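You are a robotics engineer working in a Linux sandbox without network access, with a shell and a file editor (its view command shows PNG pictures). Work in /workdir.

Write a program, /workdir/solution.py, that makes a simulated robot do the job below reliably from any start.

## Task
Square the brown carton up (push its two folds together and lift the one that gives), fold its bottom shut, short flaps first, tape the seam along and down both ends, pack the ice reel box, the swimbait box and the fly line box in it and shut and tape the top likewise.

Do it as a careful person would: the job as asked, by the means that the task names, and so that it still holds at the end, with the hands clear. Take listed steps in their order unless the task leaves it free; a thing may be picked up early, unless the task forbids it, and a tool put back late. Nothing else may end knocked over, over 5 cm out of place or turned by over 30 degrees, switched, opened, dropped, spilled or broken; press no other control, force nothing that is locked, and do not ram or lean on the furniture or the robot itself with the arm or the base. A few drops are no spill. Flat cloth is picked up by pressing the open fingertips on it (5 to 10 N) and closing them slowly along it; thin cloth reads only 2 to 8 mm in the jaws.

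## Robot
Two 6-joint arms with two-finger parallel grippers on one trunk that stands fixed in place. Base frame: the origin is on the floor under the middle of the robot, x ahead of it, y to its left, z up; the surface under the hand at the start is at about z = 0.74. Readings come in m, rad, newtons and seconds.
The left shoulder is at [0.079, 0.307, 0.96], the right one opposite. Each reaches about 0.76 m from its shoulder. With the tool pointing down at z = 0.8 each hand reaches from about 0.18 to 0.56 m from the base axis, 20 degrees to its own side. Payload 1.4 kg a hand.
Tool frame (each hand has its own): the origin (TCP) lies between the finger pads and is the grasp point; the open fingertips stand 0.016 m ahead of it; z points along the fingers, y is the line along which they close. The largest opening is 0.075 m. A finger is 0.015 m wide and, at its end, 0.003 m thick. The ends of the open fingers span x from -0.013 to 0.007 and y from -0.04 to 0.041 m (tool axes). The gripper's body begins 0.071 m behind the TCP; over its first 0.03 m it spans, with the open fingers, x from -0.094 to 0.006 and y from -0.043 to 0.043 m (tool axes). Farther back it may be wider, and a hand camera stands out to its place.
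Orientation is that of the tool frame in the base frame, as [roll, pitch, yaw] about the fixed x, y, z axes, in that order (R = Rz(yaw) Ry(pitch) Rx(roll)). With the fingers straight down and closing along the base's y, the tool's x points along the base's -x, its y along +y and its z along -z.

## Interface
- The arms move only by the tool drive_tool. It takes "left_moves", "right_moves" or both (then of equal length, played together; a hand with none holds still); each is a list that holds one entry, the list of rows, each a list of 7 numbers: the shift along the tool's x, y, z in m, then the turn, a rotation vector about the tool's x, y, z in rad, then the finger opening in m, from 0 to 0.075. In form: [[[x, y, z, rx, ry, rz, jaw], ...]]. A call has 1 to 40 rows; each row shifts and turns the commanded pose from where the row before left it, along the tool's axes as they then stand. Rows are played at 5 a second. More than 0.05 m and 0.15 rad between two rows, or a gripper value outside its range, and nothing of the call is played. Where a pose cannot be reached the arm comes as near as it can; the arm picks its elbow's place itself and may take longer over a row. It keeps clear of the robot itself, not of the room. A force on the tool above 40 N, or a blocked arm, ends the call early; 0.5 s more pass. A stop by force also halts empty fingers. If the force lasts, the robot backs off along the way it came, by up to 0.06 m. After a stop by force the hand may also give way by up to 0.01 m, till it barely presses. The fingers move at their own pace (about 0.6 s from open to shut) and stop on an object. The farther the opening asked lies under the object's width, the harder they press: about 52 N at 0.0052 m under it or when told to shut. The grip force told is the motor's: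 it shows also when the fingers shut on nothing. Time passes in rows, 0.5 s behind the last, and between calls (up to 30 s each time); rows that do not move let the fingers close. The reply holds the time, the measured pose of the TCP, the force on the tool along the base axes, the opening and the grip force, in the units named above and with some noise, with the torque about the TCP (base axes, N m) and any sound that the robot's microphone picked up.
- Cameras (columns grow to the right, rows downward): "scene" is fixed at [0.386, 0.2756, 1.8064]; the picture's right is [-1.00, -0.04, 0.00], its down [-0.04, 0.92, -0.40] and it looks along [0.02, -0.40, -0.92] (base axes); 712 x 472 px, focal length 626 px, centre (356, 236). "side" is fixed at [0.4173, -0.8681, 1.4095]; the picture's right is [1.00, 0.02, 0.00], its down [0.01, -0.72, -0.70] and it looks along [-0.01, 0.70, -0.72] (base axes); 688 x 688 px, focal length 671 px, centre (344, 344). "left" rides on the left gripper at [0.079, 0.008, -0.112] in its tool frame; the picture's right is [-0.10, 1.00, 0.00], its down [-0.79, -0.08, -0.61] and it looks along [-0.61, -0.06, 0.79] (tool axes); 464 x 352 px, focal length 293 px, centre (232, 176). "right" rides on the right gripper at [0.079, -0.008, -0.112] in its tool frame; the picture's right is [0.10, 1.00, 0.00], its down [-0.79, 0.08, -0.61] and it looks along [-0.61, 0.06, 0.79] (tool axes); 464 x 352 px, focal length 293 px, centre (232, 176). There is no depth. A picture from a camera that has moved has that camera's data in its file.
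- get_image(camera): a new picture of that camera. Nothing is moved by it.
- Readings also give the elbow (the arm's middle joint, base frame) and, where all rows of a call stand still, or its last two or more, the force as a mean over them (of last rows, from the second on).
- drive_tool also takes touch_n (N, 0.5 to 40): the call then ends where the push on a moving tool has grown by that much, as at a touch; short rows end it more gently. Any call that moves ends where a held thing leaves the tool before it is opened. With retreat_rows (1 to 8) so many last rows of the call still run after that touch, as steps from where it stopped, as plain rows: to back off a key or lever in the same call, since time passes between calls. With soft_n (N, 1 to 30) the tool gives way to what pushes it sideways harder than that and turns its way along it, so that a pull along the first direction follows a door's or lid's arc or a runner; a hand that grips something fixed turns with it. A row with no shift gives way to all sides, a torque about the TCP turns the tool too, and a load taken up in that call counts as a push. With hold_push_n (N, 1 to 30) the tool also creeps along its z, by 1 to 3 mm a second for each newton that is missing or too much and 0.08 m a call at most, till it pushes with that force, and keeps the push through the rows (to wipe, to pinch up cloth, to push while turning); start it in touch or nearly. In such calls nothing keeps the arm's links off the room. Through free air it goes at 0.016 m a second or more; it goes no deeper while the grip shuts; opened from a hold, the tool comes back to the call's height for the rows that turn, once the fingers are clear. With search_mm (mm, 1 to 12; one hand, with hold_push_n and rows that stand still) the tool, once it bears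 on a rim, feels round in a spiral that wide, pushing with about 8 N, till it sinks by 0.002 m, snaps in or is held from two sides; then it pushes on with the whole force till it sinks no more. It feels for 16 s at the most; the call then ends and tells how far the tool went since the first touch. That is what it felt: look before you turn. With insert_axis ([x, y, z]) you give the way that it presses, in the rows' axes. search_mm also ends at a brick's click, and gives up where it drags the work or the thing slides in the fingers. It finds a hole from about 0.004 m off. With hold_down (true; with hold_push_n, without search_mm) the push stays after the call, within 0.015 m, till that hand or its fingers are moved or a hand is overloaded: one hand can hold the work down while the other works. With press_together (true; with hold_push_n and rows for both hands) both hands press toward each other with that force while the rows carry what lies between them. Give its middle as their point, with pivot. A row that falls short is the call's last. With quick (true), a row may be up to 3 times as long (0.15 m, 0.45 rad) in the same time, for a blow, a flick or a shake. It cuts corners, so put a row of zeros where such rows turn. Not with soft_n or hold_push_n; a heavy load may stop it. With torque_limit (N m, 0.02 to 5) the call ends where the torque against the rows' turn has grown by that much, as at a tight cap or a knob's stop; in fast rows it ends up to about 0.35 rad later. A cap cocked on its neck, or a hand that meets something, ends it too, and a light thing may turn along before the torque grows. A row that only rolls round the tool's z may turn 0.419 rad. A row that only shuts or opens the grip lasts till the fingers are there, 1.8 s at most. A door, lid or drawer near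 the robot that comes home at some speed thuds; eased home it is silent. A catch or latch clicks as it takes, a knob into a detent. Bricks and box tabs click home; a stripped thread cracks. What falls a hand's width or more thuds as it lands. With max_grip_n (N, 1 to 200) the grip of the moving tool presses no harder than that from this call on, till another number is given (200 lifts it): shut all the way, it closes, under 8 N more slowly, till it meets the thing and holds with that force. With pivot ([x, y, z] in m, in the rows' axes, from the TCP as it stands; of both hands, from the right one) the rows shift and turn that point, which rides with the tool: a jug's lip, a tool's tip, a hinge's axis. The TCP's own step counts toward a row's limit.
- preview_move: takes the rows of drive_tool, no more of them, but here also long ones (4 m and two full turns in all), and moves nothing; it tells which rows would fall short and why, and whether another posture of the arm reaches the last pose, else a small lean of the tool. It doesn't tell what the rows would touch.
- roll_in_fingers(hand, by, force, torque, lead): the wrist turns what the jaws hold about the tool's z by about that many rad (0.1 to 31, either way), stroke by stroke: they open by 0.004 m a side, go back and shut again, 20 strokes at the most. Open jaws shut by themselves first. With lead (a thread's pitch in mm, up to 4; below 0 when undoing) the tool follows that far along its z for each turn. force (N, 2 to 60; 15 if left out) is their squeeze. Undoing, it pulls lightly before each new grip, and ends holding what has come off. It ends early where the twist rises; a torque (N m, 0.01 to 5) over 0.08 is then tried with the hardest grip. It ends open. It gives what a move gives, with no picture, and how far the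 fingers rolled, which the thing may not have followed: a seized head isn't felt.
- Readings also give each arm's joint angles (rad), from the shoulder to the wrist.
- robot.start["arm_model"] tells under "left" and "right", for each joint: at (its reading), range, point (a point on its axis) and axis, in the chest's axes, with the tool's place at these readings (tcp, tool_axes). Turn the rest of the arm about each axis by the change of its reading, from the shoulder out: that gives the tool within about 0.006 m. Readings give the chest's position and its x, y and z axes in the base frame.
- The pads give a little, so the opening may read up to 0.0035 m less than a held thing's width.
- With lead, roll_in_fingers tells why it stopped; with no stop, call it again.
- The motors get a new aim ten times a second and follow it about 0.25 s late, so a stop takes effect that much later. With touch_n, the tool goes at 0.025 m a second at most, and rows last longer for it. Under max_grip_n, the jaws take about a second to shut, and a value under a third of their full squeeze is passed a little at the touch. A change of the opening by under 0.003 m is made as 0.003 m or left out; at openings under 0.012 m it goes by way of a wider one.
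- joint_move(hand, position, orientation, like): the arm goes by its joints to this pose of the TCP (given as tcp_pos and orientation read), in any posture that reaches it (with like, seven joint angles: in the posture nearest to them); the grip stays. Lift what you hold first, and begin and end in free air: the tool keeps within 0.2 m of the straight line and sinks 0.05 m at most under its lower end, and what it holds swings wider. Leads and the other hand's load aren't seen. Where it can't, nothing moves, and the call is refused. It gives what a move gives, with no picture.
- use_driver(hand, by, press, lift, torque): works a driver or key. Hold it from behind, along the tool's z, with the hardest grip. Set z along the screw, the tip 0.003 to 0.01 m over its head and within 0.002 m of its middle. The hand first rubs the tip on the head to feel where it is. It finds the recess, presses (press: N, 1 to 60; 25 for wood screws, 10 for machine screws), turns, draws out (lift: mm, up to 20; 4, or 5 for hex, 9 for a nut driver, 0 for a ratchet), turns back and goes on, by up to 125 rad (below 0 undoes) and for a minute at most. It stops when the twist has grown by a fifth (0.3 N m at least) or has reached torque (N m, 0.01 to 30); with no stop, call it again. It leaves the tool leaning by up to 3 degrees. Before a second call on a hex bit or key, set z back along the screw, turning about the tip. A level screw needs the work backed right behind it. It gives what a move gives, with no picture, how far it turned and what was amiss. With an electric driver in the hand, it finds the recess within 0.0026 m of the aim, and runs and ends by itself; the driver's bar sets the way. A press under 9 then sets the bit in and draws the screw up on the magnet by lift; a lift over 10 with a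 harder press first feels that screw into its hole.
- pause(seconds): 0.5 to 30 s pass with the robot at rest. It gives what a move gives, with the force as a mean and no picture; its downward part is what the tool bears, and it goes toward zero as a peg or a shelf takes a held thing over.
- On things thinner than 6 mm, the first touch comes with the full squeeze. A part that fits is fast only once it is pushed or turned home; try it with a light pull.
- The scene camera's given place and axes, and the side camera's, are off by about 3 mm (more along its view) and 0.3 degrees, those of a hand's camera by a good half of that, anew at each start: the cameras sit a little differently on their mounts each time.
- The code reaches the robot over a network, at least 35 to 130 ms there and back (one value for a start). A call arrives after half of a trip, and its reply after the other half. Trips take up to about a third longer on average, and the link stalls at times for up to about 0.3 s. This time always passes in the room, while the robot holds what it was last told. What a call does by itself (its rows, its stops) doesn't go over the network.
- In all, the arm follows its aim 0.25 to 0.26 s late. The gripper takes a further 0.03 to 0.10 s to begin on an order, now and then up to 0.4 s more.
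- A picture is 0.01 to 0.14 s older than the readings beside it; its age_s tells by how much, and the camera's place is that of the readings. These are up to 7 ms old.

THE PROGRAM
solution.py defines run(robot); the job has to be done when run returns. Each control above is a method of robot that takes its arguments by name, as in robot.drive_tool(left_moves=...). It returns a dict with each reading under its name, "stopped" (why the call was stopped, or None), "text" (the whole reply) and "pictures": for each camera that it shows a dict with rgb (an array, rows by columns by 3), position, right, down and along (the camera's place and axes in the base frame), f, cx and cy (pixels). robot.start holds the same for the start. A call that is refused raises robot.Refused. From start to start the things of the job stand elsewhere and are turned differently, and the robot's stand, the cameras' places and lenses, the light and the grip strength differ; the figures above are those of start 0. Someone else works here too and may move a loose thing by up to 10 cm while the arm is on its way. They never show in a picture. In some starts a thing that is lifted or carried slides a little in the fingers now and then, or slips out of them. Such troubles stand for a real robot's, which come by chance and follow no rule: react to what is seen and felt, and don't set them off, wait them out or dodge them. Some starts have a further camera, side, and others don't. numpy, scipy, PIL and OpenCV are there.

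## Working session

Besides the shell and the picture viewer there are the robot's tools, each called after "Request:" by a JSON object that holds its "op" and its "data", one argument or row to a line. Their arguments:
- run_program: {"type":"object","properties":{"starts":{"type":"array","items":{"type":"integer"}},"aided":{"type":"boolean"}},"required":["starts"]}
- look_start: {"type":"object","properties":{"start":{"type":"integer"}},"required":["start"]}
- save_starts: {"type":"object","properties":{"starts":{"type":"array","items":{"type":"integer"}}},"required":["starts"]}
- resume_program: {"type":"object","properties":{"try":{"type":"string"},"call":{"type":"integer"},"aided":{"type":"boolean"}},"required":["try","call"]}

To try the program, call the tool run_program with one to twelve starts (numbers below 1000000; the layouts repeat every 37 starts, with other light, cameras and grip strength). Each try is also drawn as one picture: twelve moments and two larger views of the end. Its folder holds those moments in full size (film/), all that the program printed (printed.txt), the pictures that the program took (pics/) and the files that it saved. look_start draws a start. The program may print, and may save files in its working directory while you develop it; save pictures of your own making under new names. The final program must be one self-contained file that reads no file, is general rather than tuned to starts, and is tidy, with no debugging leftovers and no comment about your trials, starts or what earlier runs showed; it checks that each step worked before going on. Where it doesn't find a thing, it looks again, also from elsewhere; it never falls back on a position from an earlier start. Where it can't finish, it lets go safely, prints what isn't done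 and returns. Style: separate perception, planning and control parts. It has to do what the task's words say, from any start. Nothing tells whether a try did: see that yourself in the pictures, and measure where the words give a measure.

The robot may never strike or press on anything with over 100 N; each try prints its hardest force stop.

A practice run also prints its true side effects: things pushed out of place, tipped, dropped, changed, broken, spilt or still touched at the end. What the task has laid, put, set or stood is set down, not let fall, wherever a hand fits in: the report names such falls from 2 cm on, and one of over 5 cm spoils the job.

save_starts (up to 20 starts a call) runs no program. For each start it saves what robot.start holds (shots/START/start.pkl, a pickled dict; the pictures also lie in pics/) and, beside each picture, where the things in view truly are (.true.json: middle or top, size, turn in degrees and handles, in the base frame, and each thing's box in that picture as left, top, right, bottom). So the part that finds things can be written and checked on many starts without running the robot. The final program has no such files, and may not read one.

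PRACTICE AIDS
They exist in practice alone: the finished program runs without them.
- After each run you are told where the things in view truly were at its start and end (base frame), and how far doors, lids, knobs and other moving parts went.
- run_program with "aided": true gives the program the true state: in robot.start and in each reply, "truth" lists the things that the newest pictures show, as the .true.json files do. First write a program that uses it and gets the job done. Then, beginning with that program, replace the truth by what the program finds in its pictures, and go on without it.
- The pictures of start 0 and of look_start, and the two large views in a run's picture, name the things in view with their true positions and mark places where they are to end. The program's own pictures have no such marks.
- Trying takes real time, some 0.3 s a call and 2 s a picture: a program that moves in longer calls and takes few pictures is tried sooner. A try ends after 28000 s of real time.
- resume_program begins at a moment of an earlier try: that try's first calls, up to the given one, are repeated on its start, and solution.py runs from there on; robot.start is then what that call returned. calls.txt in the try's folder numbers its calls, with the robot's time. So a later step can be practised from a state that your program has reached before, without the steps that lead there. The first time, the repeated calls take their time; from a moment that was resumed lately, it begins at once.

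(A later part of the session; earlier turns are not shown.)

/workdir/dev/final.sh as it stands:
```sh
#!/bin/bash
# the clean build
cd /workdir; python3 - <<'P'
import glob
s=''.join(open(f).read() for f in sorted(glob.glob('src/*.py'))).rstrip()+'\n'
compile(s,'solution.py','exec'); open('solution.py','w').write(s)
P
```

Request:
{"op": "run_program", "data": {
  "starts": [29,34,32,1,4,13,21,26],
  "aided": true
}}

```text
start 29: the program ran to its end; ended at 855 s after 448 calls; force stops 0; side effects: none; picture: runs/104_start29/film.png
truly, at the start (base frame, m): ice reel box middle [0.404, 0.059, 0.76], turned -111.0 degrees; brown carton inside top [0.479, -0.173, 0.818], turned -87.0 degrees; swimbait box middle [0.574, 0.136, 0.755], turned -4.0 degrees; fly line box middle [0.66, 0.001, 0.757], turned 163.0 degrees; brown carton front bottom flap middle [0.435, -0.176, 0.742], turned to 0.0 degrees (shut 90.0, open 0.0); brown carton left bottom flap middle [0.437, -0.14, 0.748], turned to 0.0 degrees (shut 90.0, open 0.0); brown carton back bottom flap middle [0.442, -0.325, 0.751], turned to 0.0 degrees (shut 90.0, open 0.0); brown carton right bottom flap middle [0.447, -0.36, 0.744], turned to -0.0 degrees (shut 90.0, open 0.0); brown carton left wall middle [0.522, -0.136, 0.748], turned to 2.0 degrees (shut 90.0, open 0.0); brown carton back wall middle [0.531, -0.321, 0.751], turned to 178.0 degrees (shut 90.0, open 0.0); brown carton right wall middle [0.532, -0.356, 0.744], turned to 2.0 degrees (shut 90.0, open 0.0); brown carton left top flap middle [0.607, -0.132, 0.748], turned to 0.0 degrees (shut 90.0, open 0.0); brown carton front top flap middle [0.612, -0.167, 0.742], turned to 0.0 degrees (shut 90.0, open 0.0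); brown carton back top flap middle [0.619, -0.317, 0.751], turned to 0.0 degrees (shut 90.0, open 0.0); brown carton right top flap middle [0.617, -0.352, 0.744], turned to -0.0 degrees (shut 90.0, open 0.0)
truly, at the end (base frame, m): brown carton middle [0.468, -0.124, 0.866], turned 144.0 degrees; ice reel box middle [0.464, 0.325, 0.76], turned -21.0 degrees; swimbait box middle [0.44, 0.225, 0.755], turned -35.0 degrees; fly line box middle [0.66, 0.001, 0.757], turned 163.0 degrees; brown carton left wall middle [0.51, -0.251, 0.866], turned to 87.4 degrees (shut 90.0, open 0.0); brown carton left bottom flap middle [0.481, -0.227, 0.913], turned to 89.9 degrees (shut 90.0, open 0.0); brown carton back bottom flap middle [0.388, -0.223, 0.944], turned to 45.5 degrees (shut 90.0, open 0.0); brown carton left top flap middle [0.51, -0.251, 0.782], turned to 0.0 degrees (shut 90.0, open 0.0); brown carton front bottom flap middle [0.451, -0.148, 0.942], turned to 48.9 degrees (shut 90.0, open 0.0); brown carton back wall middle [0.372, -0.245, 0.866], turned to 92.6 degrees (shut 90.0, open 0.0); red tape gun middle [0.351, -0.391, 0.781], turned 7.0 degrees; brown carton back top flap middle [0.372, -0.245, 0.778], turned to 0.1 degrees (shut 90.0, open 0.0); brown carton right bottom flap middle [0.36, -0.142, 0.912], turned to 91.2 degrees (shut 90.0, open 0.0); brown carton front top flap middle [0.467, -0.125, 0.778], turned to 2.0 degrees (shut 90.0, open 0.0); brown carton right wall middle [0.33, -0.119, 0.866], turned to 87.4 degrees (shut 90.0, open 0.0); carton leaflet middle [0.868, -0.217, 0.873], turned -88.0 degrees
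truly, parts that move: brown carton front bottom flap turns from 90 (shut) to 0 (open) degrees: 0 at the start, 0 to 86.5 on the way, 48.9 at the end; brown carton left bottom flap turns from 90 (shut) to 0 (open) degrees: 0 at the start, -5.3 to 148.9 on the way, 89.9 at the end; brown carton back bottom flap turns from 90 (shut) to 0 (open) degrees: 0 at the start, 0 to 80.5 on the way, 45.5 at the end; brown carton right bottom flap turns from 90 (shut) to 0 (open) degrees: -0 at the start, -0.7 to 151 on the way, 91.2 at the end; brown carton left wall turns from 90 (shut) to 0 (open) degrees: 2 at the start, 2 to 135 on the way, 87.4 at the end; brown carton back wall turns from 90 (shut) to 0 (open) degrees: 178 at the start, 45 to 178 on the way, 92.6 at the end; brown carton right wall turns from 90 (shut) to 0 (open) degrees: 2 at the start, 2 to 135 on the way, 87.4 at the end; brown carton left top flap turns from 90 (shut) to 0 (open) degrees: 0 at the start, 0 to 0 on the way, 0 at the end
trying again: dropped on purpose
trying again: dropped on purpose
FAILED 7 taping the bottom Stuck('the tape gun is nowhere to be seen') search:2593<f:3318<f:3318<find_anew:2637<locate:2632<f:3318

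start 34: the program ran to its end; ended at 939 s after 510 calls; force stops 0; side effects: none; picture: runs/104_start34/film.png
truly, at the start (base frame, m): brown carton middle [0.462, -0.18, 0.742], turned -80.0 degrees; ice reel box middle [0.438, 0.042, 0.76], turned -73.0 degrees; brown carton inside top [0.418, -0.188, 0.818], turned -80.0 degrees; swimbait box middle [0.539, 0.193, 0.755], turned 119.0 degrees; fly line box middle [0.695, 0.133, 0.757], turned 84.0 degrees; brown carton left bottom flap middle [0.372, -0.161, 0.748], turned to 0.0 degrees (shut 90.0, open 0.0); brown carton front bottom flap middle [0.375, -0.196, 0.742], turned to 0.0 degrees (shut 90.0, open 0.0); brown carton left wall middle [0.456, -0.145, 0.748], turned to 2.0 degrees (shut 90.0, open 0.0); brown carton back bottom flap middle [0.402, -0.343, 0.751], turned to 0.0 degrees (shut 90.0, open 0.0); brown carton right bottom flap middle [0.412, -0.377, 0.744], turned to -0.0 degrees (shut 90.0, open 0.0); brown carton back wall middle [0.489, -0.327, 0.751], turned to 178.0 degrees (shut 90.0, open 0.0); brown carton left top flap middle [0.539, -0.13, 0.748], turned to 0.0 degrees (shut 90.0, open 0.0); brown carton front top flap middle [0.549, -0.164, 0.742], turned to 0.0 degrees (shut 90.0, open 0.0); brown carton right wall middle [0.495, -0.362, 0.744], turned to 2.0 degrees (shut 90.0, open 0.0); brown carton back top flap middle [0.576, -0.311, 0.751], turned to 0.0 degrees (shut 90.0, open 0.0); brown carton right top flap middle [0.579, -0.347, 0.744], turned to -0.0 degrees (shut 90.0, open 0.0)
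truly, at the end (base frame, m): brown carton middle [0.484, -0.136, 0.866], turned 135.0 degrees; ice reel box middle [0.444, 0.352, 0.76], turned -13.0 degrees; brown carton inside top [0.43, -0.19, 0.911], turned 135.0 degrees; swimbait box middle [0.445, 0.222, 0.755], turned 148.0 degrees; fly line box middle [0.695, 0.133, 0.757], turned 84.0 degrees; brown carton left top flap middle [0.507, -0.266, 0.782], turned to 1.4 degrees (shut 90.0, open 0.0); brown carton left wall middle [0.507, -0.267, 0.866], turned to 87.7 degrees (shut 90.0, open 0.0); brown carton back top flap middle [0.372, -0.241, 0.778], turned to 0.8 degrees (shut 90.0, open 0.0); brown carton back wall middle [0.372, -0.241, 0.866], turned to 92.3 degrees (shut 90.0, open 0.0); brown carton left bottom flap middle [0.481, -0.239, 0.914], turned to 88.6 degrees (shut 90.0, open 0.0); brown carton back bottom flap middle [0.391, -0.222, 0.944], turned to 45.6 degrees (shut 90.0, open 0.0); red tape gun middle [0.53, -0.618, 0.817], turned 77.0 degrees; brown carton front top flap middle [0.483, -0.136, 0.778], turned to 1.3 degrees (shut 90.0, open 0.0); brown carton front bottom flap middle [0.464, -0.156, 0.943], turned to 47.4 degrees (shut 90.0, open 0.0); brown carton right bottom flap middle [0.374, -0.138, 0.914], turned to 88.5 degrees (shut 90.0, open 0.0); brown carton right top flap middle [0.348, -0.11, 0.782], turned to 0.1 degrees (shut 90.0, open 0.0)
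truly, parts that move: brown carton left bottom flap turns from 90 (shut) to 0 (open) degrees: 0 at the start, -5.5 to 145.6 on the way, 88.6 at the end; brown carton front bottom flap turns from 90 (shut) to 0 (open) degrees: 0 at the start, 0 to 84.4 on the way, 47.4 at the end; brown carton left wall turns from 90 (shut) to 0 (open) degrees: 2 at the start, 2 to 135 on the way, 87.7 at the end; brown carton back bottom flap turns from 90 (shut) to 0 (open) degrees: 0 at the start, 0 to 81.5 on the way, 45.6 at the end; brown carton right bottom flap turns from 90 (shut) to 0 (open) degrees: -0 at the start, -0.7 to 147.1 on the way, 88.5 at the end; brown carton back wall turns from 90 (shut) to 0 (open) degrees: 178 at the start, 45 to 178 on the way, 92.3 at the end; brown carton left top flap turns from 90 (shut) to 0 (open) degrees: 0 at the start, 0 to 1.4 on the way, 1.4 at the end; brown carton front top flap turns from 90 (shut) to 0 (open) degrees: 0 at the start, 0 to 3.3 on the way, 1.3 at the end
trying again: dropped on purpose
trying again: dropped on purpose
trying again: the tape gun is not where it was
trying again: the tape gun is not where it was
trying again: the tape gun is not where it was
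FAILED 7 taping the bottom Stuck('the tape gun is nowhere to be seen') search:2593<f:3318<f:3318<find_anew:2637<recover:2821<achieve:2775

start 32: the program ran to its end; ended at 1358 s after 818 calls; force stops 0; side effects: none; picture: runs/104_start32/film.png
truly, at the start (base frame, m): brown carton middle [0.299, -0.189, 0.742], turned -76.0 degrees; ice reel box middle [0.257, 0.108, 0.76], turned -31.0 degrees; brown carton inside top [0.255, -0.2, 0.818], turned -76.0 degrees; swimbait box middle [0.437, 0.033, 0.755], turned -17.0 degrees; fly line box middle [0.391, 0.136, 0.757], turned -99.0 degrees; brown carton left wall middle [0.29, -0.155, 0.748], turned to 2.0 degrees (shut 90.0, open 0.0); brown carton back wall middle [0.336, -0.334, 0.751], turned to 178.0 degrees (shut 90.0, open 0.0); brown carton front top flap middle [0.385, -0.167, 0.742], turned to 0.0 degrees (shut 90.0, open 0.0); brown carton left top flap middle [0.372, -0.134, 0.748], turned to 0.0 degrees (shut 90.0, open 0.0); brown carton front bottom flap middle [0.213, -0.211, 0.742], turned to 0.0 degrees (shut 90.0, open 0.0); brown carton left bottom flap middle [0.208, -0.176, 0.748], turned to 0.0 degrees (shut 90.0, open 0.0); brown carton back top flap middle [0.422, -0.312, 0.751], turned to 0.0 degrees (shut 90.0, open 0.0); brown carton back bottom flap middle [0.25, -0.356, 0.751], turned to 0.0 degrees (shut 90.0, open 0.0); brown carton right wall middle [0.345, -0.368, 0.744], turned to 2.0 degrees (shut 90.0, open 0.0); brown carton right top flap middle [0.427, -0.347, 0.744], turned to -0.0 degrees (shut 90.0, open 0.0); brown carton right bottom flap middle [0.262, -0.389, 0.744], turned to -0.0 degrees (shut 90.0, open 0.0)
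truly, at the end (base frame, m): brown carton middle [0.467, -0.136, 0.866], turned 141.0 degrees; ice reel box middle [0.468, 0.299, 0.76], turned -31.0 degrees; swimbait box middle [0.317, 0.299, 0.755], turned 43.0 degrees; fly line box middle [0.39, 0.226, 0.757], turned 141.0 degrees; red tape gun middle [0.445, -0.544, 0.827], turned 113.0 degrees; brown carton back wall middle [0.366, -0.252, 0.866], turned to 92.6 degrees (shut 90.0, open 0.0); brown carton back bottom flap middle [0.383, -0.23, 0.944], turned to 46.2 degrees (shut 90.0, open 0.0); brown carton left bottom flap middle [0.475, -0.239, 0.914], turned to 88.7 degrees (shut 90.0, open 0.0); brown carton back top flap middle [0.366, -0.252, 0.778], turned to -0.3 degrees (shut 90.0, open 0.0); brown carton left wall middle [0.503, -0.265, 0.866], turned to 87.4 degrees (shut 90.0, open 0.0); brown carton left top flap middle [0.503, -0.265, 0.782], turned to 0.0 degrees (shut 90.0, open 0.0); brown carton right bottom flap middle [0.358, -0.149, 0.913], turned to 90.0 degrees (shut 90.0, open 0.0); brown carton front bottom flap middle [0.449, -0.16, 0.941], turned to 50.8 degrees (shut 90.0, open 0.0); brown carton right wall middle [0.329, -0.124, 0.866], turned to 87.4 degrees (shut 90.0, open 0.0)
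truly, parts that move: brown carton left wall turns from 90 (shut) to 0 (open) degrees: 2 at the start, 2 to 135 on the way, 87.4 at the end; brown carton back wall turns from 90 (shut) to 0 (open) degrees: 178 at the start, 45 to 178 on the way, 92.6 at the end; brown carton front top flap turns from 90 (shut) to 0 (open) degrees: 0 at the start, 0 to 5.2 on the way, 2.1 at the end; brown carton left top flap turns from 90 (shut) to 0 (open) degrees: 0 at the start, 0 to 0 on the way, 0 at the end; brown carton front bottom flap turns from 90 (shut) to 0 (open) degrees: 0 at the start, 0 to 90.2 on the way, 50.8 at the end; brown carton left bottom flap turns from 90 (shut) to 0 (open) degrees: 0 at the start, -5.2 to 146.9 on the way, 88.7 at the end; brown carton back top flap turns from 90 (shut) to 0 (open) degrees: 0 at the start, -0.5 to 2.8 on the way, -0.3 at the end; brown carton back bottom flap turns from 90 (shut) to 0 (open) degrees: 0 at the start, 0 to 81.8 on the way, 46.2 at the end
trying again: dropped on purpose
trying again: the tape gun is not where it was
trying again: dropped on purpose
trying again: the tape gun is not where it was
trying again: dropped on purpose
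trying again: the tape gun is not where it was
trying again: dropped on purpose
trying again: the grip has missed the tape gun
trying again: the tape gun is not where it was
FAILED 7 taping the bottom Stuck('too many attempts have failed') achieve:2778<fetch_gun:3142<tape:3162<achieve:2771<seal:3157<run:3426

start 1: the program ran to its end; ended at 1351 s after 781 calls; force stops 0; side effects: order gun was dropped, not set down; picture: runs/104_start1/film.png
truly, at the start (base frame, m): brown carton middle [0.393, -0.163, 0.742], turned -74.0 degrees; ice reel box middle [0.383, 0.038, 0.76], turned 133.0 degrees; brown carton inside top [0.35, -0.175, 0.818], turned -74.0 degrees; swimbait box middle [0.361, 0.17, 0.755], turned 70.0 degrees; fly line box middle [0.556, 0.131, 0.757], turned 63.0 degrees; brown carton back bottom flap middle [0.349, -0.331, 0.751], turned to 0.0 degrees (shut 90.0, open 0.0); brown carton back wall middle [0.434, -0.307, 0.751], turned to 178.0 degrees (shut 90.0, open 0.0); brown carton front bottom flap middle [0.308, -0.187, 0.742], turned to 0.0 degrees (shut 90.0, open 0.0); brown carton right bottom flap middle [0.362, -0.364, 0.744], turned to -0.0 degrees (shut 90.0, open 0.0); brown carton right wall middle [0.444, -0.341, 0.744], turned to 2.0 degrees (shut 90.0, open 0.0); brown carton left bottom flap middle [0.302, -0.152, 0.748], turned to 0.0 degrees (shut 90.0, open 0.0); brown carton left wall middle [0.383, -0.129, 0.748], turned to 2.0 degrees (shut 90.0, open 0.0); brown carton back top flap middle [0.52, -0.282, 0.751], turned to 0.0 degrees (shut 90.0, open 0.0); brown carton front top flap middle [0.479, -0.138, 0.742], turned to 0.0 degrees (shut 90.0, open 0.0); brown carton right top flap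 middle [0.525, -0.317, 0.744], turned to -0.0 degrees (shut 90.0, open 0.0); brown carton left top flap middle [0.465, -0.106, 0.748], turned to 0.0 degrees (shut 90.0, open 0.0)
truly, at the end (base frame, m): brown carton middle [0.474, -0.122, 0.866], turned 130.0 degrees; ice reel box middle [0.318, 0.346, 0.76], turned -107.0 degrees; brown carton inside top [0.415, -0.172, 0.911], turned 130.0 degrees; swimbait box middle [0.42, 0.222, 0.755], turned -19.0 degrees; fly line box middle [0.444, 0.321, 0.757], turned 153.0 degrees; brown carton left wall middle [0.485, -0.255, 0.866], turned to 87.4 degrees (shut 90.0, open 0.0); brown carton left bottom flap middle [0.462, -0.225, 0.913], turned to 90.2 degrees (shut 90.0, open 0.0); brown carton right wall middle [0.341, -0.084, 0.866], turned to 87.4 degrees (shut 90.0, open 0.0); brown carton right bottom flap middle [0.364, -0.114, 0.913], turned to 90.1 degrees (shut 90.0, open 0.0); brown carton left top flap middle [0.485, -0.255, 0.782], turned to 0.6 degrees (shut 90.0, open 0.0); brown carton back bottom flap middle [0.382, -0.192, 0.917], turned to 90.3 degrees (shut 90.0, open 0.0); brown carton back wall middle [0.353, -0.217, 0.866], turned to 92.6 degrees (shut 90.0, open 0.0); brown carton right top flap middle [0.341, -0.084, 0.782], turned to 0.0 degrees (shut 90.0, open 0.0); red tape gun middle [0.473, -0.549, 0.769], turned 47.0 degrees; brown carton front bottom flap middle [0.445, -0.147, 0.917], turned to 90.3 degrees (shut 90.0, open 0.0); brown carton back top flap middle [0.353, -0.216, 0.778], turned to 0.9 degrees (shut 90.0, open 0.0)
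truly, parts that move: brown carton back bottom flap turns from 90 (shut) to 0 (open) degrees: 0 at the start, 0 to 90.3 on the way, 90.3 at the end; brown carton back wall turns from 90 (shut) to 0 (open) degrees: 178 at the start, 45 to 178 on the way, 92.6 at the end; brown carton front bottom flap turns from 90 (shut) to 0 (open) degrees: 0 at the start, 0 to 90.3 on the way, 90.3 at the end; brown carton right bottom flap turns from 90 (shut) to 0 (open) degrees: -0 at the start, -0 to 146.7 on the way, 90.1 at the end; brown carton right wall turns from 90 (shut) to 0 (open) degrees: 2 at the start, 2 to 135 on the way, 87.4 at the end; brown carton left bottom flap turns from 90 (shut) to 0 (open) degrees: 0 at the start, -5.2 to 148.9 on the way, 90.2 at the end; brown carton left wall turns from 90 (shut) to 0 (open) degrees: 2 at the start, 2 to 135 on the way, 87.4 at the end; brown carton back top flap turns from 90 (shut) to 0 (open) degrees: 0 at the start, -1.1 to 2.8 on the way, 0.9 at the end
trying again: dropped on purpose
trying again: the tape gun is not where it was
trying again: dropped on purpose
trying again: the tape gun is not where it was
trying again: dropped on purpose
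trying again: the tape gun is not where it was
trying again: dropped on purpose
end call 781 t=1351 real=1715 w87 b 90 90 90 90 t 1 0 0? 1 @0.474,-0.122,0.866 y130 t90

start 4: the program ran to its end; ended at 1242 s after 757 calls; force stops 0; side effects: none; picture: runs/104_start4/film.png
truly, at the start (base frame, m): brown carton middle [0.342, -0.228, 0.742], turned -72.0 degrees; ice reel box middle [0.275, -0.032, 0.76], turned 180.0 degrees; brown carton inside top [0.299, -0.242, 0.818], turned -72.0 degrees; swimbait box middle [0.41, 0.169, 0.755], turned -56.0 degrees; fly line box middle [0.445, 0.015, 0.757], turned 175.0 degrees; brown carton back bottom flap middle [0.303, -0.398, 0.751], turned to 0.0 degrees (shut 90.0, open 0.0); brown carton back wall middle [0.388, -0.371, 0.751], turned to 178.0 degrees (shut 90.0, open 0.0); brown carton front bottom flap middle [0.257, -0.255, 0.742], turned to 0.0 degrees (shut 90.0, open 0.0); brown carton right bottom flap middle [0.318, -0.43, 0.744], turned to -0.0 degrees (shut 90.0, open 0.0); brown carton right wall middle [0.399, -0.404, 0.744], turned to 2.0 degrees (shut 90.0, open 0.0); brown carton left bottom flap middle [0.25, -0.221, 0.748], turned to 0.0 degrees (shut 90.0, open 0.0); brown carton left wall middle [0.331, -0.195, 0.748], turned to 2.0 degrees (shut 90.0, open 0.0); brown carton back top flap middle [0.472, -0.343, 0.751], turned to 0.0 degrees (shut 90.0, open 0.0); brown carton front top flap middle [0.426, -0.201, 0.742], turned to 0.0 degrees (shut 90.0, open 0.0); brown carton right top flap middle [0.479, -0.378, 0.744], turned to -0.0 degrees (shut 90.0, open 0.0); brown carton left top flap middle [0.412, -0.169, 0.748], turned to 0.0 degrees (shut 90.0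, open 0.0)
truly, at the end (base frame, m): brown carton middle [0.46, -0.119, 0.866], turned 134.0 degrees; ice reel box middle [0.315, 0.301, 0.76], turned -120.0 degrees; brown carton inside top [0.405, -0.172, 0.911], turned 134.0 degrees; swimbait box middle [0.415, 0.224, 0.755], turned -26.0 degrees; fly line box middle [0.441, 0.324, 0.757], turned 174.0 degrees; brown carton right wall middle [0.324, -0.09, 0.866], turned to 87.4 degrees (shut 90.0, open 0.0); brown carton right bottom flap middle [0.35, -0.118, 0.913], turned to 90.1 degrees (shut 90.0, open 0.0); brown carton right top flap middle [0.324, -0.09, 0.782], turned to 0.0 degrees (shut 90.0, open 0.0); brown carton front bottom flap middle [0.432, -0.145, 0.917], turned to 90.3 degrees (shut 90.0, open 0.0); brown carton left bottom flap middle [0.455, -0.222, 0.913], turned to 90.3 degrees (shut 90.0, open 0.0); brown carton back bottom flap middle [0.372, -0.195, 0.917], turned to 90.3 degrees (shut 90.0, open 0.0); brown carton left wall middle [0.48, -0.25, 0.866], turned to 87.4 degrees (shut 90.0, open 0.0); brown carton back wall middle [0.345, -0.221, 0.866], turned to 92.6 degrees (shut 90.0, open 0.0); brown carton front top flap middle [0.459, -0.119, 0.778], turned to 1.0 degrees (shut 90.0, open 0.0); brown carton back top flap middle [0.345, -0.221, 0.778], turned to 0.4 degrees (shut 90.0, open 0.0); brown carton left top flap middle [0.48, -0.25, 0.782], turned to 0.3 degrees (shut 90.0, open 0.0)
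truly, parts that move: brown carton back bottom flap turns from 90 (shut) to 0 (open) degrees: 0 at the start, 0 to 90.4 on the way, 90.3 at the end; brown carton back wall turns from 90 (shut) to 0 (open) degrees: 178 at the start, 45 to 178 on the way, 92.6 at the end; brown carton front bottom flap turns from 90 (shut) to 0 (open) degrees: 0 at the start, -0.3 to 90.3 on the way, 90.3 at the end; brown carton right bottom flap turns from 90 (shut) to 0 (open) degrees: -0 at the start, -0.7 to 147.5 on the way, 90.1 at the end; brown carton right wall turns from 90 (shut) to 0 (open) degrees: 2 at the start, 2 to 135 on the way, 87.4 at the end; brown carton left bottom flap turns from 90 (shut) to 0 (open) degrees: 0 at the start, -5.4 to 148.4 on the way, 90.3 at the end; brown carton left wall turns from 90 (shut) to 0 (open) degrees: 2 at the start, 2 to 135 on the way, 87.4 at the end; brown carton back top flap turns from 90 (shut) to 0 (open) degrees: 0 at the start, 0 to 3.2 on the way, 0.4 at the end
trying again: dropped on purpose
trying again: dropped on purpose
trying again: dropped on purpose
trying again: dropped on purpose
end call 757 t=1242 real=1531 w87 b 90 90 90 90 t 0 0 1 0 @0.460,-0.119,0.866 y134 t90

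start 13: the program ran to its end; ended at 1522 s after 872 calls; force stops 0; side effects: none; picture: runs/104_start13/film.png
truly, at the start (base frame, m): brown carton middle [0.276, -0.104, 0.742], turned -73.0 degrees; ice reel box middle [0.213, 0.13, 0.76], turned -167.0 degrees; brown carton inside top [0.233, -0.117, 0.818], turned -73.0 degrees; swimbait box middle [0.317, 0.164, 0.755], turned 105.0 degrees; fly line box middle [0.433, 0.229, 0.757], turned -36.0 degrees; brown carton back top flap middle [0.405, -0.22, 0.751], turned to 0.0 degrees (shut 90.0, open 0.0); brown carton back wall middle [0.32, -0.247, 0.751], turned to 178.0 degrees (shut 90.0, open 0.0); brown carton front top flap middle [0.36, -0.077, 0.742], turned to 0.0 degrees (shut 90.0, open 0.0); brown carton right top flap middle [0.412, -0.255, 0.744], turned to -0.0 degrees (shut 90.0, open 0.0); brown carton left top flap middle [0.346, -0.045, 0.748], turned to 0.0 degrees (shut 90.0, open 0.0); brown carton right wall middle [0.331, -0.28, 0.744], turned to 2.0 degrees (shut 90.0, open 0.0); brown carton left wall middle [0.265, -0.07, 0.748], turned to 2.0 degrees (shut 90.0, open 0.0); brown carton back bottom flap middle [0.236, -0.273, 0.751], turned to 0.0 degrees (shut 90.0, open 0.0); brown carton front bottom flap middle [0.191, -0.13, 0.742], turned to 0.0 degrees (shut 90.0, open 0.0); brown carton right bottom flap middle [0.25, -0.306, 0.744], turned to -0.0 degrees (shut 90.0, open 0.0); brown carton left bottom flap middle [0.184, -0.095, 0.748], turned to 0.0 degrees (shut 90.0, open 0.0)
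truly, at the end (base frame, m): brown carton middle [0.428, -0.183, 0.866], turned 129.0 degrees; ice reel box middle [0.467, 0.348, 0.76], turned 133.0 degrees; brown carton inside top [0.368, -0.231, 0.911], turned 129.0 degrees; swimbait box middle [0.317, 0.302, 0.755], turned -136.0 degrees; fly line box middle [0.433, 0.229, 0.757], turned -36.0 degrees; brown carton right wall middle [0.296, -0.141, 0.866], turned to 87.4 degrees (shut 90.0, open 0.0); brown carton right top flap middle [0.296, -0.141, 0.782], turned to 0.0 degrees (shut 90.0, open 0.0); brown carton right bottom flap middle [0.318, -0.172, 0.913], turned to 90.1 degrees (shut 90.0, open 0.0); brown carton left bottom flap middle [0.413, -0.285, 0.913], turned to 90.3 degrees (shut 90.0, open 0.0); brown carton left wall middle [0.436, -0.316, 0.866], turned to 87.4 degrees (shut 90.0, open 0.0); brown carton back bottom flap middle [0.334, -0.25, 0.917], turned to 90.3 degrees (shut 90.0, open 0.0); brown carton front bottom flap middle [0.398, -0.207, 0.917], turned to 90.3 degrees (shut 90.0, open 0.0); brown carton front top flap middle [0.427, -0.183, 0.778], turned to 0.6 degrees (shut 90.0, open 0.0); brown carton back wall middle [0.304, -0.274, 0.866], turned to 92.6 degrees (shut 90.0, open 0.0); brown carton left top flap middle [0.436, -0.316, 0.782], turned to 0.1 degrees (shut 90.0, open 0.0); brown carton back top flap middle [0.304, -0.274, 0.778], turned to 0.3 degrees (shut 90.0, open 0.0)
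truly, parts that move: brown carton back top flap turns from 90 (shut) to 0 (open) degrees: 0 at the start, -0.4 to 3.3 on the way, 0.3 at the end; brown carton back wall turns from 90 (shut) to 0 (open) degrees: 178 at the start, 45 to 178 on the way, 92.6 at the end; brown carton front top flap turns from 90 (shut) to 0 (open) degrees: 0 at the start, 0 to 5 on the way, 0.6 at the end; brown carton right top flap turns from 90 (shut) to 0 (open) degrees: -0 at the start, -0 to -0 on the way, 0 at the end; brown carton left top flap turns from 90 (shut) to 0 (open) degrees: 0 at the start, 0 to 0.1 on the way, 0.1 at the end; brown carton right wall turns from 90 (shut) to 0 (open) degrees: 2 at the start, 2 to 135 on the way, 87.4 at the end; brown carton left wall turns from 90 (shut) to 0 (open) degrees: 2 at the start, 2 to 135 on the way, 87.4 at the end; brown carton back bottom flap turns from 90 (shut) to 0 (open) degrees: 0 at the start, -1.5 to 90.3 on the way, 90.3 at the end
trying again: dropped on purpose
trying again: the tape gun is not where it was
trying again: dropped on purpose
trying again: dropped on purpose
trying again: the tape gun has slipped out of the fingers
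trying again: dropped on purpose
end call 872 t=1522 real=1845 w87 b 90 90 90 90 t 0 0 1 0 @0.428,-0.183,0.866 y129 t90

start 21: the program ran to its end; ended at 932 s after 576 calls; force stops 0; side effects: none; picture: runs/104_start21/film.png
truly, at the start (base frame, m): ice reel box middle [0.36, 0.138, 0.76], turned -50.0 degrees; brown carton inside top [0.33, -0.198, 0.818], turned -78.0 degrees; swimbait box middle [0.523, 0.118, 0.755], turned -87.0 degrees; fly line box middle [0.596, -0.004, 0.757], turned 175.0 degrees; brown carton front bottom flap middle [0.287, -0.207, 0.742], turned to 0.0 degrees (shut 90.0, open 0.0); brown carton left bottom flap middle [0.283, -0.172, 0.748], turned to 0.0 degrees (shut 90.0, open 0.0); brown carton left wall middle [0.366, -0.154, 0.748], turned to 2.0 degrees (shut 90.0, open 0.0); brown carton back bottom flap middle [0.318, -0.354, 0.751], turned to 0.0 degrees (shut 90.0, open 0.0); brown carton back wall middle [0.405, -0.335, 0.751], turned to 178.0 degrees (shut 90.0, open 0.0); brown carton left top flap middle [0.45, -0.137, 0.748], turned to 0.0 degrees (shut 90.0, open 0.0); brown carton front top flap middle [0.461, -0.17, 0.742], turned to 0.0 degrees (shut 90.0, open 0.0); brown carton right bottom flap middle [0.329, -0.387, 0.744], turned to -0.0 degrees (shut 90.0, open 0.0); brown carton right wall middle [0.412, -0.37, 0.744], turned to 2.0 degrees (shut 90.0, open 0.0); brown carton back top flap middle [0.492, -0.317, 0.751], turned to 0.0 degrees (shut 90.0, open 0.0); brown carton right top flap middle [0.495, -0.352, 0.744], turned to -0.0 degrees (shut 90.0, open 0.0); red tape gun middle [0.464, -0.546, 0.769], turned 10.0 degrees
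truly, at the end (base frame, m): brown carton middle [0.483, -0.118, 0.866], turned 145.0 degrees; ice reel box middle [0.416, 0.225, 0.76], turned -21.0 degrees; swimbait box middle [0.442, 0.35, 0.755], turned 3.0 degrees; fly line box middle [0.313, 0.349, 0.757], turned -95.0 degrees; brown carton back bottom flap middle [0.406, -0.219, 0.945], turned to 43.5 degrees (shut 90.0, open 0.0); brown carton left bottom flap middle [0.498, -0.22, 0.914], turned to 89.3 degrees (shut 90.0, open 0.0); brown carton front bottom flap middle [0.467, -0.141, 0.943], turned to 48.0 degrees (shut 90.0, open 0.0); brown carton back wall middle [0.391, -0.24, 0.866], turned to 92.6 degrees (shut 90.0, open 0.0); brown carton right bottom flap middle [0.375, -0.139, 0.914], turned to 89.2 degrees (shut 90.0, open 0.0); brown carton left wall middle [0.529, -0.243, 0.866], turned to 87.4 degrees (shut 90.0, open 0.0); brown carton right wall middle [0.345, -0.116, 0.866], turned to 87.4 degrees (shut 90.0, open 0.0); brown carton back top flap middle [0.391, -0.24, 0.778], turned to 0.5 degrees (shut 90.0, open 0.0); red tape gun middle [0.485, -0.468, 0.817], turned 167.0 degrees; brown carton left top flap middle [0.529, -0.243, 0.782], turned to -0.0 degrees (shut 90.0, open 0.0); brown carton right top flap middle [0.345, -0.116, 0.782], turned to 0.0 degrees (shut 90.0, open 0.0)
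truly, parts that move: brown carton front bottom flap turns from 90 (shut) to 0 (open) degrees: 0 at the start, -0.3 to 86.2 on the way, 48 at the end; brown carton left bottom flap turns from 90 (shut) to 0 (open) degrees: 0 at the start, -5.3 to 147.8 on the way, 89.3 at the end; brown carton left wall turns from 90 (shut) to 0 (open) degrees: 2 at the start, 2 to 135 on the way, 87.4 at the end; brown carton back bottom flap turns from 90 (shut) to 0 (open) degrees: 0 at the start, 0 to 78.2 on the way, 43.5 at the end; brown carton back wall turns from 90 (shut) to 0 (open) degrees: 178 at the start, 45 to 178 on the way, 92.6 at the end; brown carton left top flap turns from 90 (shut) to 0 (open) degrees: 0 at the start, 0 to 0 on the way, -0 at the end; brown carton front top flap turns from 90 (shut) to 0 (open) degrees: 0 at the start, 0 to 6.2 on the way, 1.3 at the end; brown carton right bottom flap turns from 90 (shut) to 0 (open) degrees: -0 at the start, -1 to 147.2 on the way, 89.2 at the end
trying again: dropped on purpose
trying again: stopped in row 22 (right hand): the held thing left the tool; the commanded pose is now the measured one
trying again: stopped in row 20 (right hand): the held thing left the tool; the commanded pose is now the measured one
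trying again: the tape gun is not where it was
trying again: the grip has missed the tape gun
trying again: the tape gun is not where it was
trying again: the tape gun is not where it was
trying again: the grip has missed the tape gun
FAILED 7 taping the bottom Stuck('too many attempts have failed') achieve:2778<fetch_gun:3142<tape:3162<achieve:2771<seal:3157<run:3426

start 26: the program ran to its end; ended at 772 s after 434 calls; force stops 0; side effects: order gun on the floor; picture: runs/104_start26/film.png
truly, at the start (base frame, m): brown carton middle [0.41, -0.18, 0.742], turned -101.0 degrees; ice reel box middle [0.309, 0.175, 0.76], turned 73.0 degrees; brown carton inside top [0.366, -0.171, 0.818], turned -101.0 degrees; swimbait box middle [0.257, -0.04, 0.755], turned -105.0 degrees; fly line box middle [0.534, 0.068, 0.757], turned 28.0 degrees; brown carton back bottom flap middle [0.294, -0.31, 0.751], turned to 0.0 degrees (shut 90.0, open 0.0); brown carton front bottom flap middle [0.322, -0.163, 0.742], turned to 0.0 degrees (shut 90.0, open 0.0); brown carton back wall middle [0.381, -0.327, 0.751], turned to 178.0 degrees (shut 90.0, open 0.0); brown carton left bottom flap middle [0.333, -0.129, 0.748], turned to 0.0 degrees (shut 90.0, open 0.0); brown carton right bottom flap middle [0.291, -0.345, 0.744], turned to -0.0 degrees (shut 90.0, open 0.0); brown carton left wall middle [0.416, -0.145, 0.748], turned to 2.0 degrees (shut 90.0, open 0.0); brown carton right wall middle [0.374, -0.362, 0.744], turned to 2.0 degrees (shut 90.0, open 0.0); brown carton back top flap middle [0.468, -0.344, 0.751], turned to 0.0 degrees (shut 90.0, open 0.0); brown carton front top flap middle [0.497, -0.197, 0.742], turned to 0.0 degrees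 (shut 90.0, open 0.0); brown carton left top flap middle [0.5, -0.162, 0.748], turned to 0.0 degrees (shut 90.0, open 0.0); brown carton right top flap middle [0.458, -0.378, 0.744], turned to -0.0 degrees (shut 90.0, open 0.0)
truly, at the end (base frame, m): brown carton middle [0.463, -0.125, 0.866], turned 145.0 degrees; ice reel box middle [0.365, 0.249, 0.76], turned 133.0 degrees; swimbait box middle [0.514, 0.323, 0.755], turned -15.0 degrees; fly line box middle [0.49, 0.225, 0.757], turned 88.0 degrees; brown carton back top flap middle [0.37, -0.247, 0.778], turned to 0.8 degrees (shut 90.0, open 0.0); brown carton back wall middle [0.37, -0.247, 0.866], turned to 92.6 degrees (shut 90.0, open 0.0); brown carton back bottom flap middle [0.385, -0.225, 0.945], turned to 43.9 degrees (shut 90.0, open 0.0); brown carton left top flap middle [0.508, -0.25, 0.782], turned to 0.0 degrees (shut 90.0, open 0.0); brown carton left wall middle [0.508, -0.25, 0.866], turned to 87.4 degrees (shut 90.0, open 0.0); brown carton left bottom flap middle [0.478, -0.227, 0.914], turned to 88.6 degrees (shut 90.0, open 0.0); brown carton right bottom flap middle [0.355, -0.145, 0.914], turned to 89.4 degrees (shut 90.0, open 0.0); brown carton right top flap middle [0.325, -0.122, 0.782], turned to -0.0 degrees (shut 90.0, open 0.0); brown carton right wall middle [0.325, -0.122, 0.866], turned to 87.4 degrees (shut 90.0, open 0.0); brown carton front top flap middle [0.462, -0.126, 0.778], turned to 2.0 degrees (shut 90.0, open 0.0); brown carton front bottom flap middle [0.447, -0.148, 0.944], turned to 46.2 degrees (shut 90.0, open 0.0); carton leaflet middle [0.7, -0.242, 0.873], turned -96.0 degrees
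truly, parts that move: brown carton back bottom flap turns from 90 (shut) to 0 (open) degrees: 0 at the start, 0 to 78.2 on the way, 43.9 at the end; brown carton front bottom flap turns from 90 (shut) to 0 (open) degrees: 0 at the start, 0 to 83.1 on the way, 46.2 at the end; brown carton back wall turns from 90 (shut) to 0 (open) degrees: 178 at the start, 45 to 178 on the way, 92.6 at the end; brown carton left bottom flap turns from 90 (shut) to 0 (open) degrees: 0 at the start, -5.3 to 146.1 on the way, 88.6 at the end; brown carton right bottom flap turns from 90 (shut) to 0 (open) degrees: -0 at the start, -0 to 147.9 on the way, 89.4 at the end; brown carton left wall turns from 90 (shut) to 0 (open) degrees: 2 at the start, 2 to 135 on the way, 87.4 at the end; brown carton right wall turns from 90 (shut) to 0 (open) degrees: 2 at the start, 2 to 135 on the way, 87.4 at the end; brown carton back top flap turns from 90 (shut) to 0 (open) degrees: 0 at the start, 0 to 3.7 on the way, 0.8 at the end
trying again: dropped on purpose
trying again: something holds the right hand back
FAILED 7 taping the bottom Stuck('the tape gun is nowhere to be seen') search:2593<f:3318<f:3318<find_anew:2637<locate:2632<f:3318
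```

```bash
cd /workdir; cat > dev/gunlog.sh <<'E'
#!/bin/bash
# gunlog.sh RUN [from-drop]
awk -v n=${2:-1} '/DROP/{c++} c>=n' runs/$1/log.txt | grep -E "DROP|GUNPOSE|LAID|PULLED|PRINT|FOUND tape|LOC tape|  ! \[.(stop|heard)" | grep -v "dropped on purpose" | sed -E "s/\[('[a-z]+',? ?)+\] err/err/; s/PRINT trying again:/!!/; s/tape gun //" | awk '/FOUND/{f=$0;next} /GUNPOSE/{sub(/.*GUNPOSE/,"",$0);print f $0;next} {print}' | cut -c1-${3:-175}
E
chmod +x dev/gunlog.sh; for s in "29 2" "34 2" "21 1" "26 1"; do set -- $s; echo "== $1"; dev/gunlog.sh 104_start$1 $2; done
```

```text
== 29
[370 622s] DROP 2 28/33  0.0
[390 647s] FOUND (0.532,-0.478,0.770,115) err[-5.   2.4  2.7] +0.1d tilt176 (stale) over 2 pitch 4 [0.537, -0.48, 0.767] 115.0 176 [[0.56, -0.572, 0.761]] stale
[395 655s] LOC (0.532,-0.477,0.770,115) err[-4.8  2.5  2.7] +0.0d tilt176 
[415 695s] FOUND (0.345,-0.394,0.789,18) err[-5.6 -3.   8.4] +10.5d tilt90  over -1 pitch 21 [0.351, -0.391, 0.781] 7.0 90 [[0.264, -0.402, 0.743]] 
[415 695s] LAID (0.380,-0.360,0.799,-27) -1 -0.24
PRINT FAILED 7 taping the bottom Stuck('the is nowhere to be seen') search:2593<f:3318<f:3318<find_anew:2637<locate:2632<f:3318
== 34
[366 618s] DROP 2 30/31  0.0
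[383 640s] FOUND (0.747,-0.569,0.769,110) err[ 176.1 -178.9 -259. ] -40.9d tilt83 (stale) over 0 pitch 0 [0.571, -0.39, 1.028] 151.0 83 [[0.583, -0.386, 1.122]] stale
[404 676s] LOC (0.735,-0.571,0.769,103) err[-8.5 -2.   0. ] -6.6d tilt0 
!! the is not where it was
[410 684s] FOUND (0.747,-0.569,0.769,110) err[3.2 0.4 0. ] -0.0d tilt0 (stale) over 0 pitch 0 [0.744, -0.569, 0.769] 110.0 0 [[0.793, -0.651, 0.769]] stale
[415 691s] LOC (0.738,-0.571,0.769,104) err[-6.1 -2.3  0. ] -5.7d tilt0 
[422 704s] LOC (0.701,-0.610,0.769,144) err[1.4 0.1 0. ] +1.4d tilt0 
[422 704s] PULLED tape gun
[426 709s] LOC (0.697,-0.610,0.769,142) err[-2.8  0.2  0. ] -0.9d tilt0 
[438 740s] FOUND (0.512,-0.617,0.826,51) err[-17.9   1.3   9.3] -25.7d tilt90  over -1 pitch -47 [0.53, -0.618, 0.817] 77.0 90 [[0.513, -0.693, 0.873]] 
[438 740s] LOC (0.512,-0.617,0.826,51) err[-17.9   1.3   9.3] -25.7d tilt90 
[438 740s] PULLED tape gun
[442 755s] LOC (0.522,-0.610,0.826,69) err[-8.   8.4  9.3] -8.4d tilt90 
!! the is not where it was
[464 788s] FOUND (0.511,-0.608,0.826,56) err[-18.7  10.1   9.3] -21.0d tilt90  over -1 pitch -47 [0.53, -0.618, 0.817] 77.0 90 [[0.513, -0.693, 0.873]] 
[468 799s] LOC (0.521,-0.609,0.826,68) err[-8.5  9.1  9.3] -9.1d tilt90 
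!! the is not where it was
PRINT FAILED 7 taping the bottom Stuck('the is nowhere to be seen') search:2593<f:3318<f:3318<find_anew:2637<recover:2821<achieve:2775
== 21
[322 536s] DROP 1 15/34  0.0
[339 557s] FOUND (0.599,-0.549,0.789,98) err[-1.3  0.4  0.4] +1.1d tilt90 (stale) over -1 pitch 21 [0.6, -0.549, 0.789] 97.0 90 [[0.612, -0.642, 0.772]] stale
[343 569s] LOC (0.596,-0.550,0.789,99) err[-3.9 -0.9  0.4] +1.7d tilt90 
[350 579s] FOUND (0.545,-0.537,0.770,90) err[-4.4  2.7  2.7] +0.6d tilt176  over 2 pitch 4 [0.549, -0.54, 0.767] 89.0 176 [[0.53, -0.633, 0.761]] 
[350 579s] LOC (0.545,-0.537,0.770,90) err[-4.4  2.7  2.7] +0.6d tilt176 
[350 579s] PULLED tape gun
[355 591s] LOC (0.541,-0.539,0.770,89) err[-2.3  1.6  2.7] -0.2d tilt175 
[363 603s] LOC (0.432,-0.507,0.770,89) err[-1.2  2.   2.7] -0.3d tilt176 
[363 603s] PULLED tape gun
[368 608s] LOC (0.430,-0.508,0.770,89) err[-3.   1.2  2.7] -0.1d tilt176 
[381 631s] FOUND (0.550,-0.537,0.770,-53) err[ 30.3  15.3 -21.3] +22.2d tilt90  over 2 pitch 4 [0.52, -0.552, 0.791] -75.0 90 [[0.495, -0.461, 0.777]] 
[381 631s] LAID (0.540,-0.560,0.799,-87) -1 -0.24
[382 640s]    ! ['stopped in row 22 (right hand): the held thing left the tool; the commanded pose is now the measured one']
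!! stopped in row 22 (right hand): the held thing left the tool; the commanded pose is now the measured one
[398 658s] LOC (0.553,-0.539,0.770,-30) err[ 140.3 -110.8    2.7] +171.7d tilt176 (stale)
[402 663s] LOC (0.555,-0.538,0.770,-30) err[ 142.  -109.8    2.7] +172.2d tilt176 
[418 688s] FOUND (0.422,-0.354,0.770,139) err[-3.6 -2.1  2.7] +0.8d tilt176  over 2 pitch 4 [0.426, -0.352, 0.767] 138.0 176 [[0.484, -0.427, 0.761]] 
[418 688s] LAID (0.540,-0.480,0.799,-42) -1 -0.24
[422 694s] LOC (0.423,-0.353,0.770,139) err[-2.9 -1.4  2.7] +0.6d tilt176 
[434 714s] FOUND (0.551,-0.538,0.770,-50) err[ 32.6  13.4 -20.3] +24.0d tilt90  over 2 pitch 4 [0.518, -0.551, 0.79] -74.0 90 [[0.492, -0.461, 0.774]] 
[434 714s] LAID (0.540,-0.560,0.799,-87) -1 -0.24
[435 722s]    ! ['stopped in row 20 (right hand): the held thing left the tool; the commanded pose is now the measured one']
!! stopped in row 20 (right hand): the held thing left the tool; the commanded pose is now the measured one
[452 742s] LOC (0.534,-0.392,0.770,-163) err[ 49.2  76.  -47.3] +30.0d tilt90 
[457 751s] FOUND (0.481,-0.483,0.826,133) err[ -3.9 -14.6   9.3] -34.3d tilt90  over -1 pitch -47 [0.485, -0.468, 0.817] 167.0 90 [[0.56, -0.485, 0.873]] 
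[457 751s] LOC (0.481,-0.483,0.826,133) err[ -3.9 -14.6   9.3] -34.3d tilt90 
!! the is not where it was
[473 773s] LOC (0.477,-0.485,0.826,135) err[ -7.8 -16.9   9.3] -31.7d tilt90 
[482 788s] FOUND (0.480,-0.483,0.826,132) err[ -4.8 -14.8   9.3] -34.8d tilt90  over -1 pitch -47 [0.485, -0.468, 0.817] 167.0 90 [[0.56, -0.485, 0.873]] 
[482 788s] LOC (0.480,-0.483,0.826,132) err[ -4.8 -14.8   9.3] -34.8d tilt90 
!! the grip has missed the tape gun
[502 820s] LOC (0.477,-0.484,0.826,134) err[ -7.6 -16.1   9.3] -33.2d tilt90 
[506 826s] FOUND (0.528,-0.393,0.770,-168) err[ 43.3  75.1 -47.3] +25.4d tilt90  over 2 pitch 4 [0.485, -0.468, 0.817] 167.0 90 [[0.56, -0.485, 0.873]] 
[506 826s] LOC (0.528,-0.393,0.770,-168) err[ 43.3  75.1 -47.3] +25.4d tilt90 
!! the is not where it was
[523 848s] LOC (0.531,-0.392,0.770,-163) err[ 46.   75.8 -47.3] +29.8d tilt90 
[528 857s] FOUND (0.478,-0.483,0.826,132) err[ -7.5 -15.1   9.3] -34.5d tilt90  over -1 pitch -47 [0.485, -0.468, 0.817] 167.0 90 [[0.56, -0.485, 0.873]] 
[528 857s] LOC (0.478,-0.483,0.826,132) err[ -7.5 -15.1   9.3] -34.5d tilt90 
!! the is not where it was
[545 882s] LOC (0.477,-0.484,0.826,134) err[ -8.3 -16.2   9.3] -33.1d tilt90 
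[554 897s] FOUND (0.476,-0.486,0.826,136) err[ -9.  -17.6   9.3] -30.8d tilt90  over -1 pitch -47 [0.485, -0.468, 0.817] 167.0 90 [[0.56, -0.485, 0.873]] 
[554 897s] LOC (0.476,-0.486,0.826,136) err[ -9.  -17.6   9.3] -30.8d tilt90 
!! the grip has missed the tape gun
[576 932s] LOC (0.476,-0.485,0.826,135) err[ -9.2 -17.    9.3] -31.9d tilt90 
PRINT FAILED 7 taping the bottom Stuck('too many attempts have failed') achieve:2778<fetch_gun:3142<tape:3162<achieve:2771<seal:3157<run:3426
== 26
[307 546s] DROP 1 24/40  0.0
[335 587s] FOUND (0.525,-0.624,0.789,99) err[ 1.2 -1.9  0.4] +3.0d tilt90  over -1 pitch 21 [0.524, -0.622, 0.789] 96.0 90 [[0.533, -0.715, 0.772]] 
[340 600s] LOC (0.522,-0.624,0.789,97) err[-1.5 -2.4  0.4] +1.3d tilt90 
[347 610s] FOUND (0.419,-0.569,0.770,33) err[3.3 3.3 2.7] +0.1d tilt176  over 2 pitch 4 [0.416, -0.572, 0.767] 33.0 176 [[0.328, -0.608, 0.761]] 
[347 610s] LOC (0.419,-0.569,0.770,33) err[3.3 3.3 2.7] +0.1d tilt176 
[347 610s] PULLED tape gun
[351 620s] LOC (0.414,-0.570,0.770,32) err[ 0.6 -0.6  2.7] +0.5d tilt175 
[366 644s] FOUND (0.486,-0.524,0.789,-51) err[ 2.4 -3.7  0.4] -0.2d tilt90  over -1 pitch 21 [0.484, -0.52, 0.789] -51.0 90 [[0.426, -0.447, 0.772]] 
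[366 644s] LAID (0.500,-0.520,0.799,-42) -1 -0.24
[371 652s] LOC (0.486,-0.526,0.789,-51) err[ 1.6 -6.2  0.4] -0.4d tilt90 
[383 670s] FOUND (0.468,-0.545,0.789,153) err[-22.8   8.3  15.4] -174.5d tilt5  over -1 pitch 21 [0.491, -0.553, 0.774] -33.0 5 [[0.403, -0.516, 0.78]] 
[383 670s] LAID (0.500,-0.560,0.789,-60) 0 0.94
!! something holds the right hand back
[391 689s]    ! ['heard: thud, thud']
PRINT FAILED 7 taping the bottom Stuck('the is nowhere to be seen') search:2593<f:3318<f:3318<find_anew:2637<locate:2632<f:3318
```

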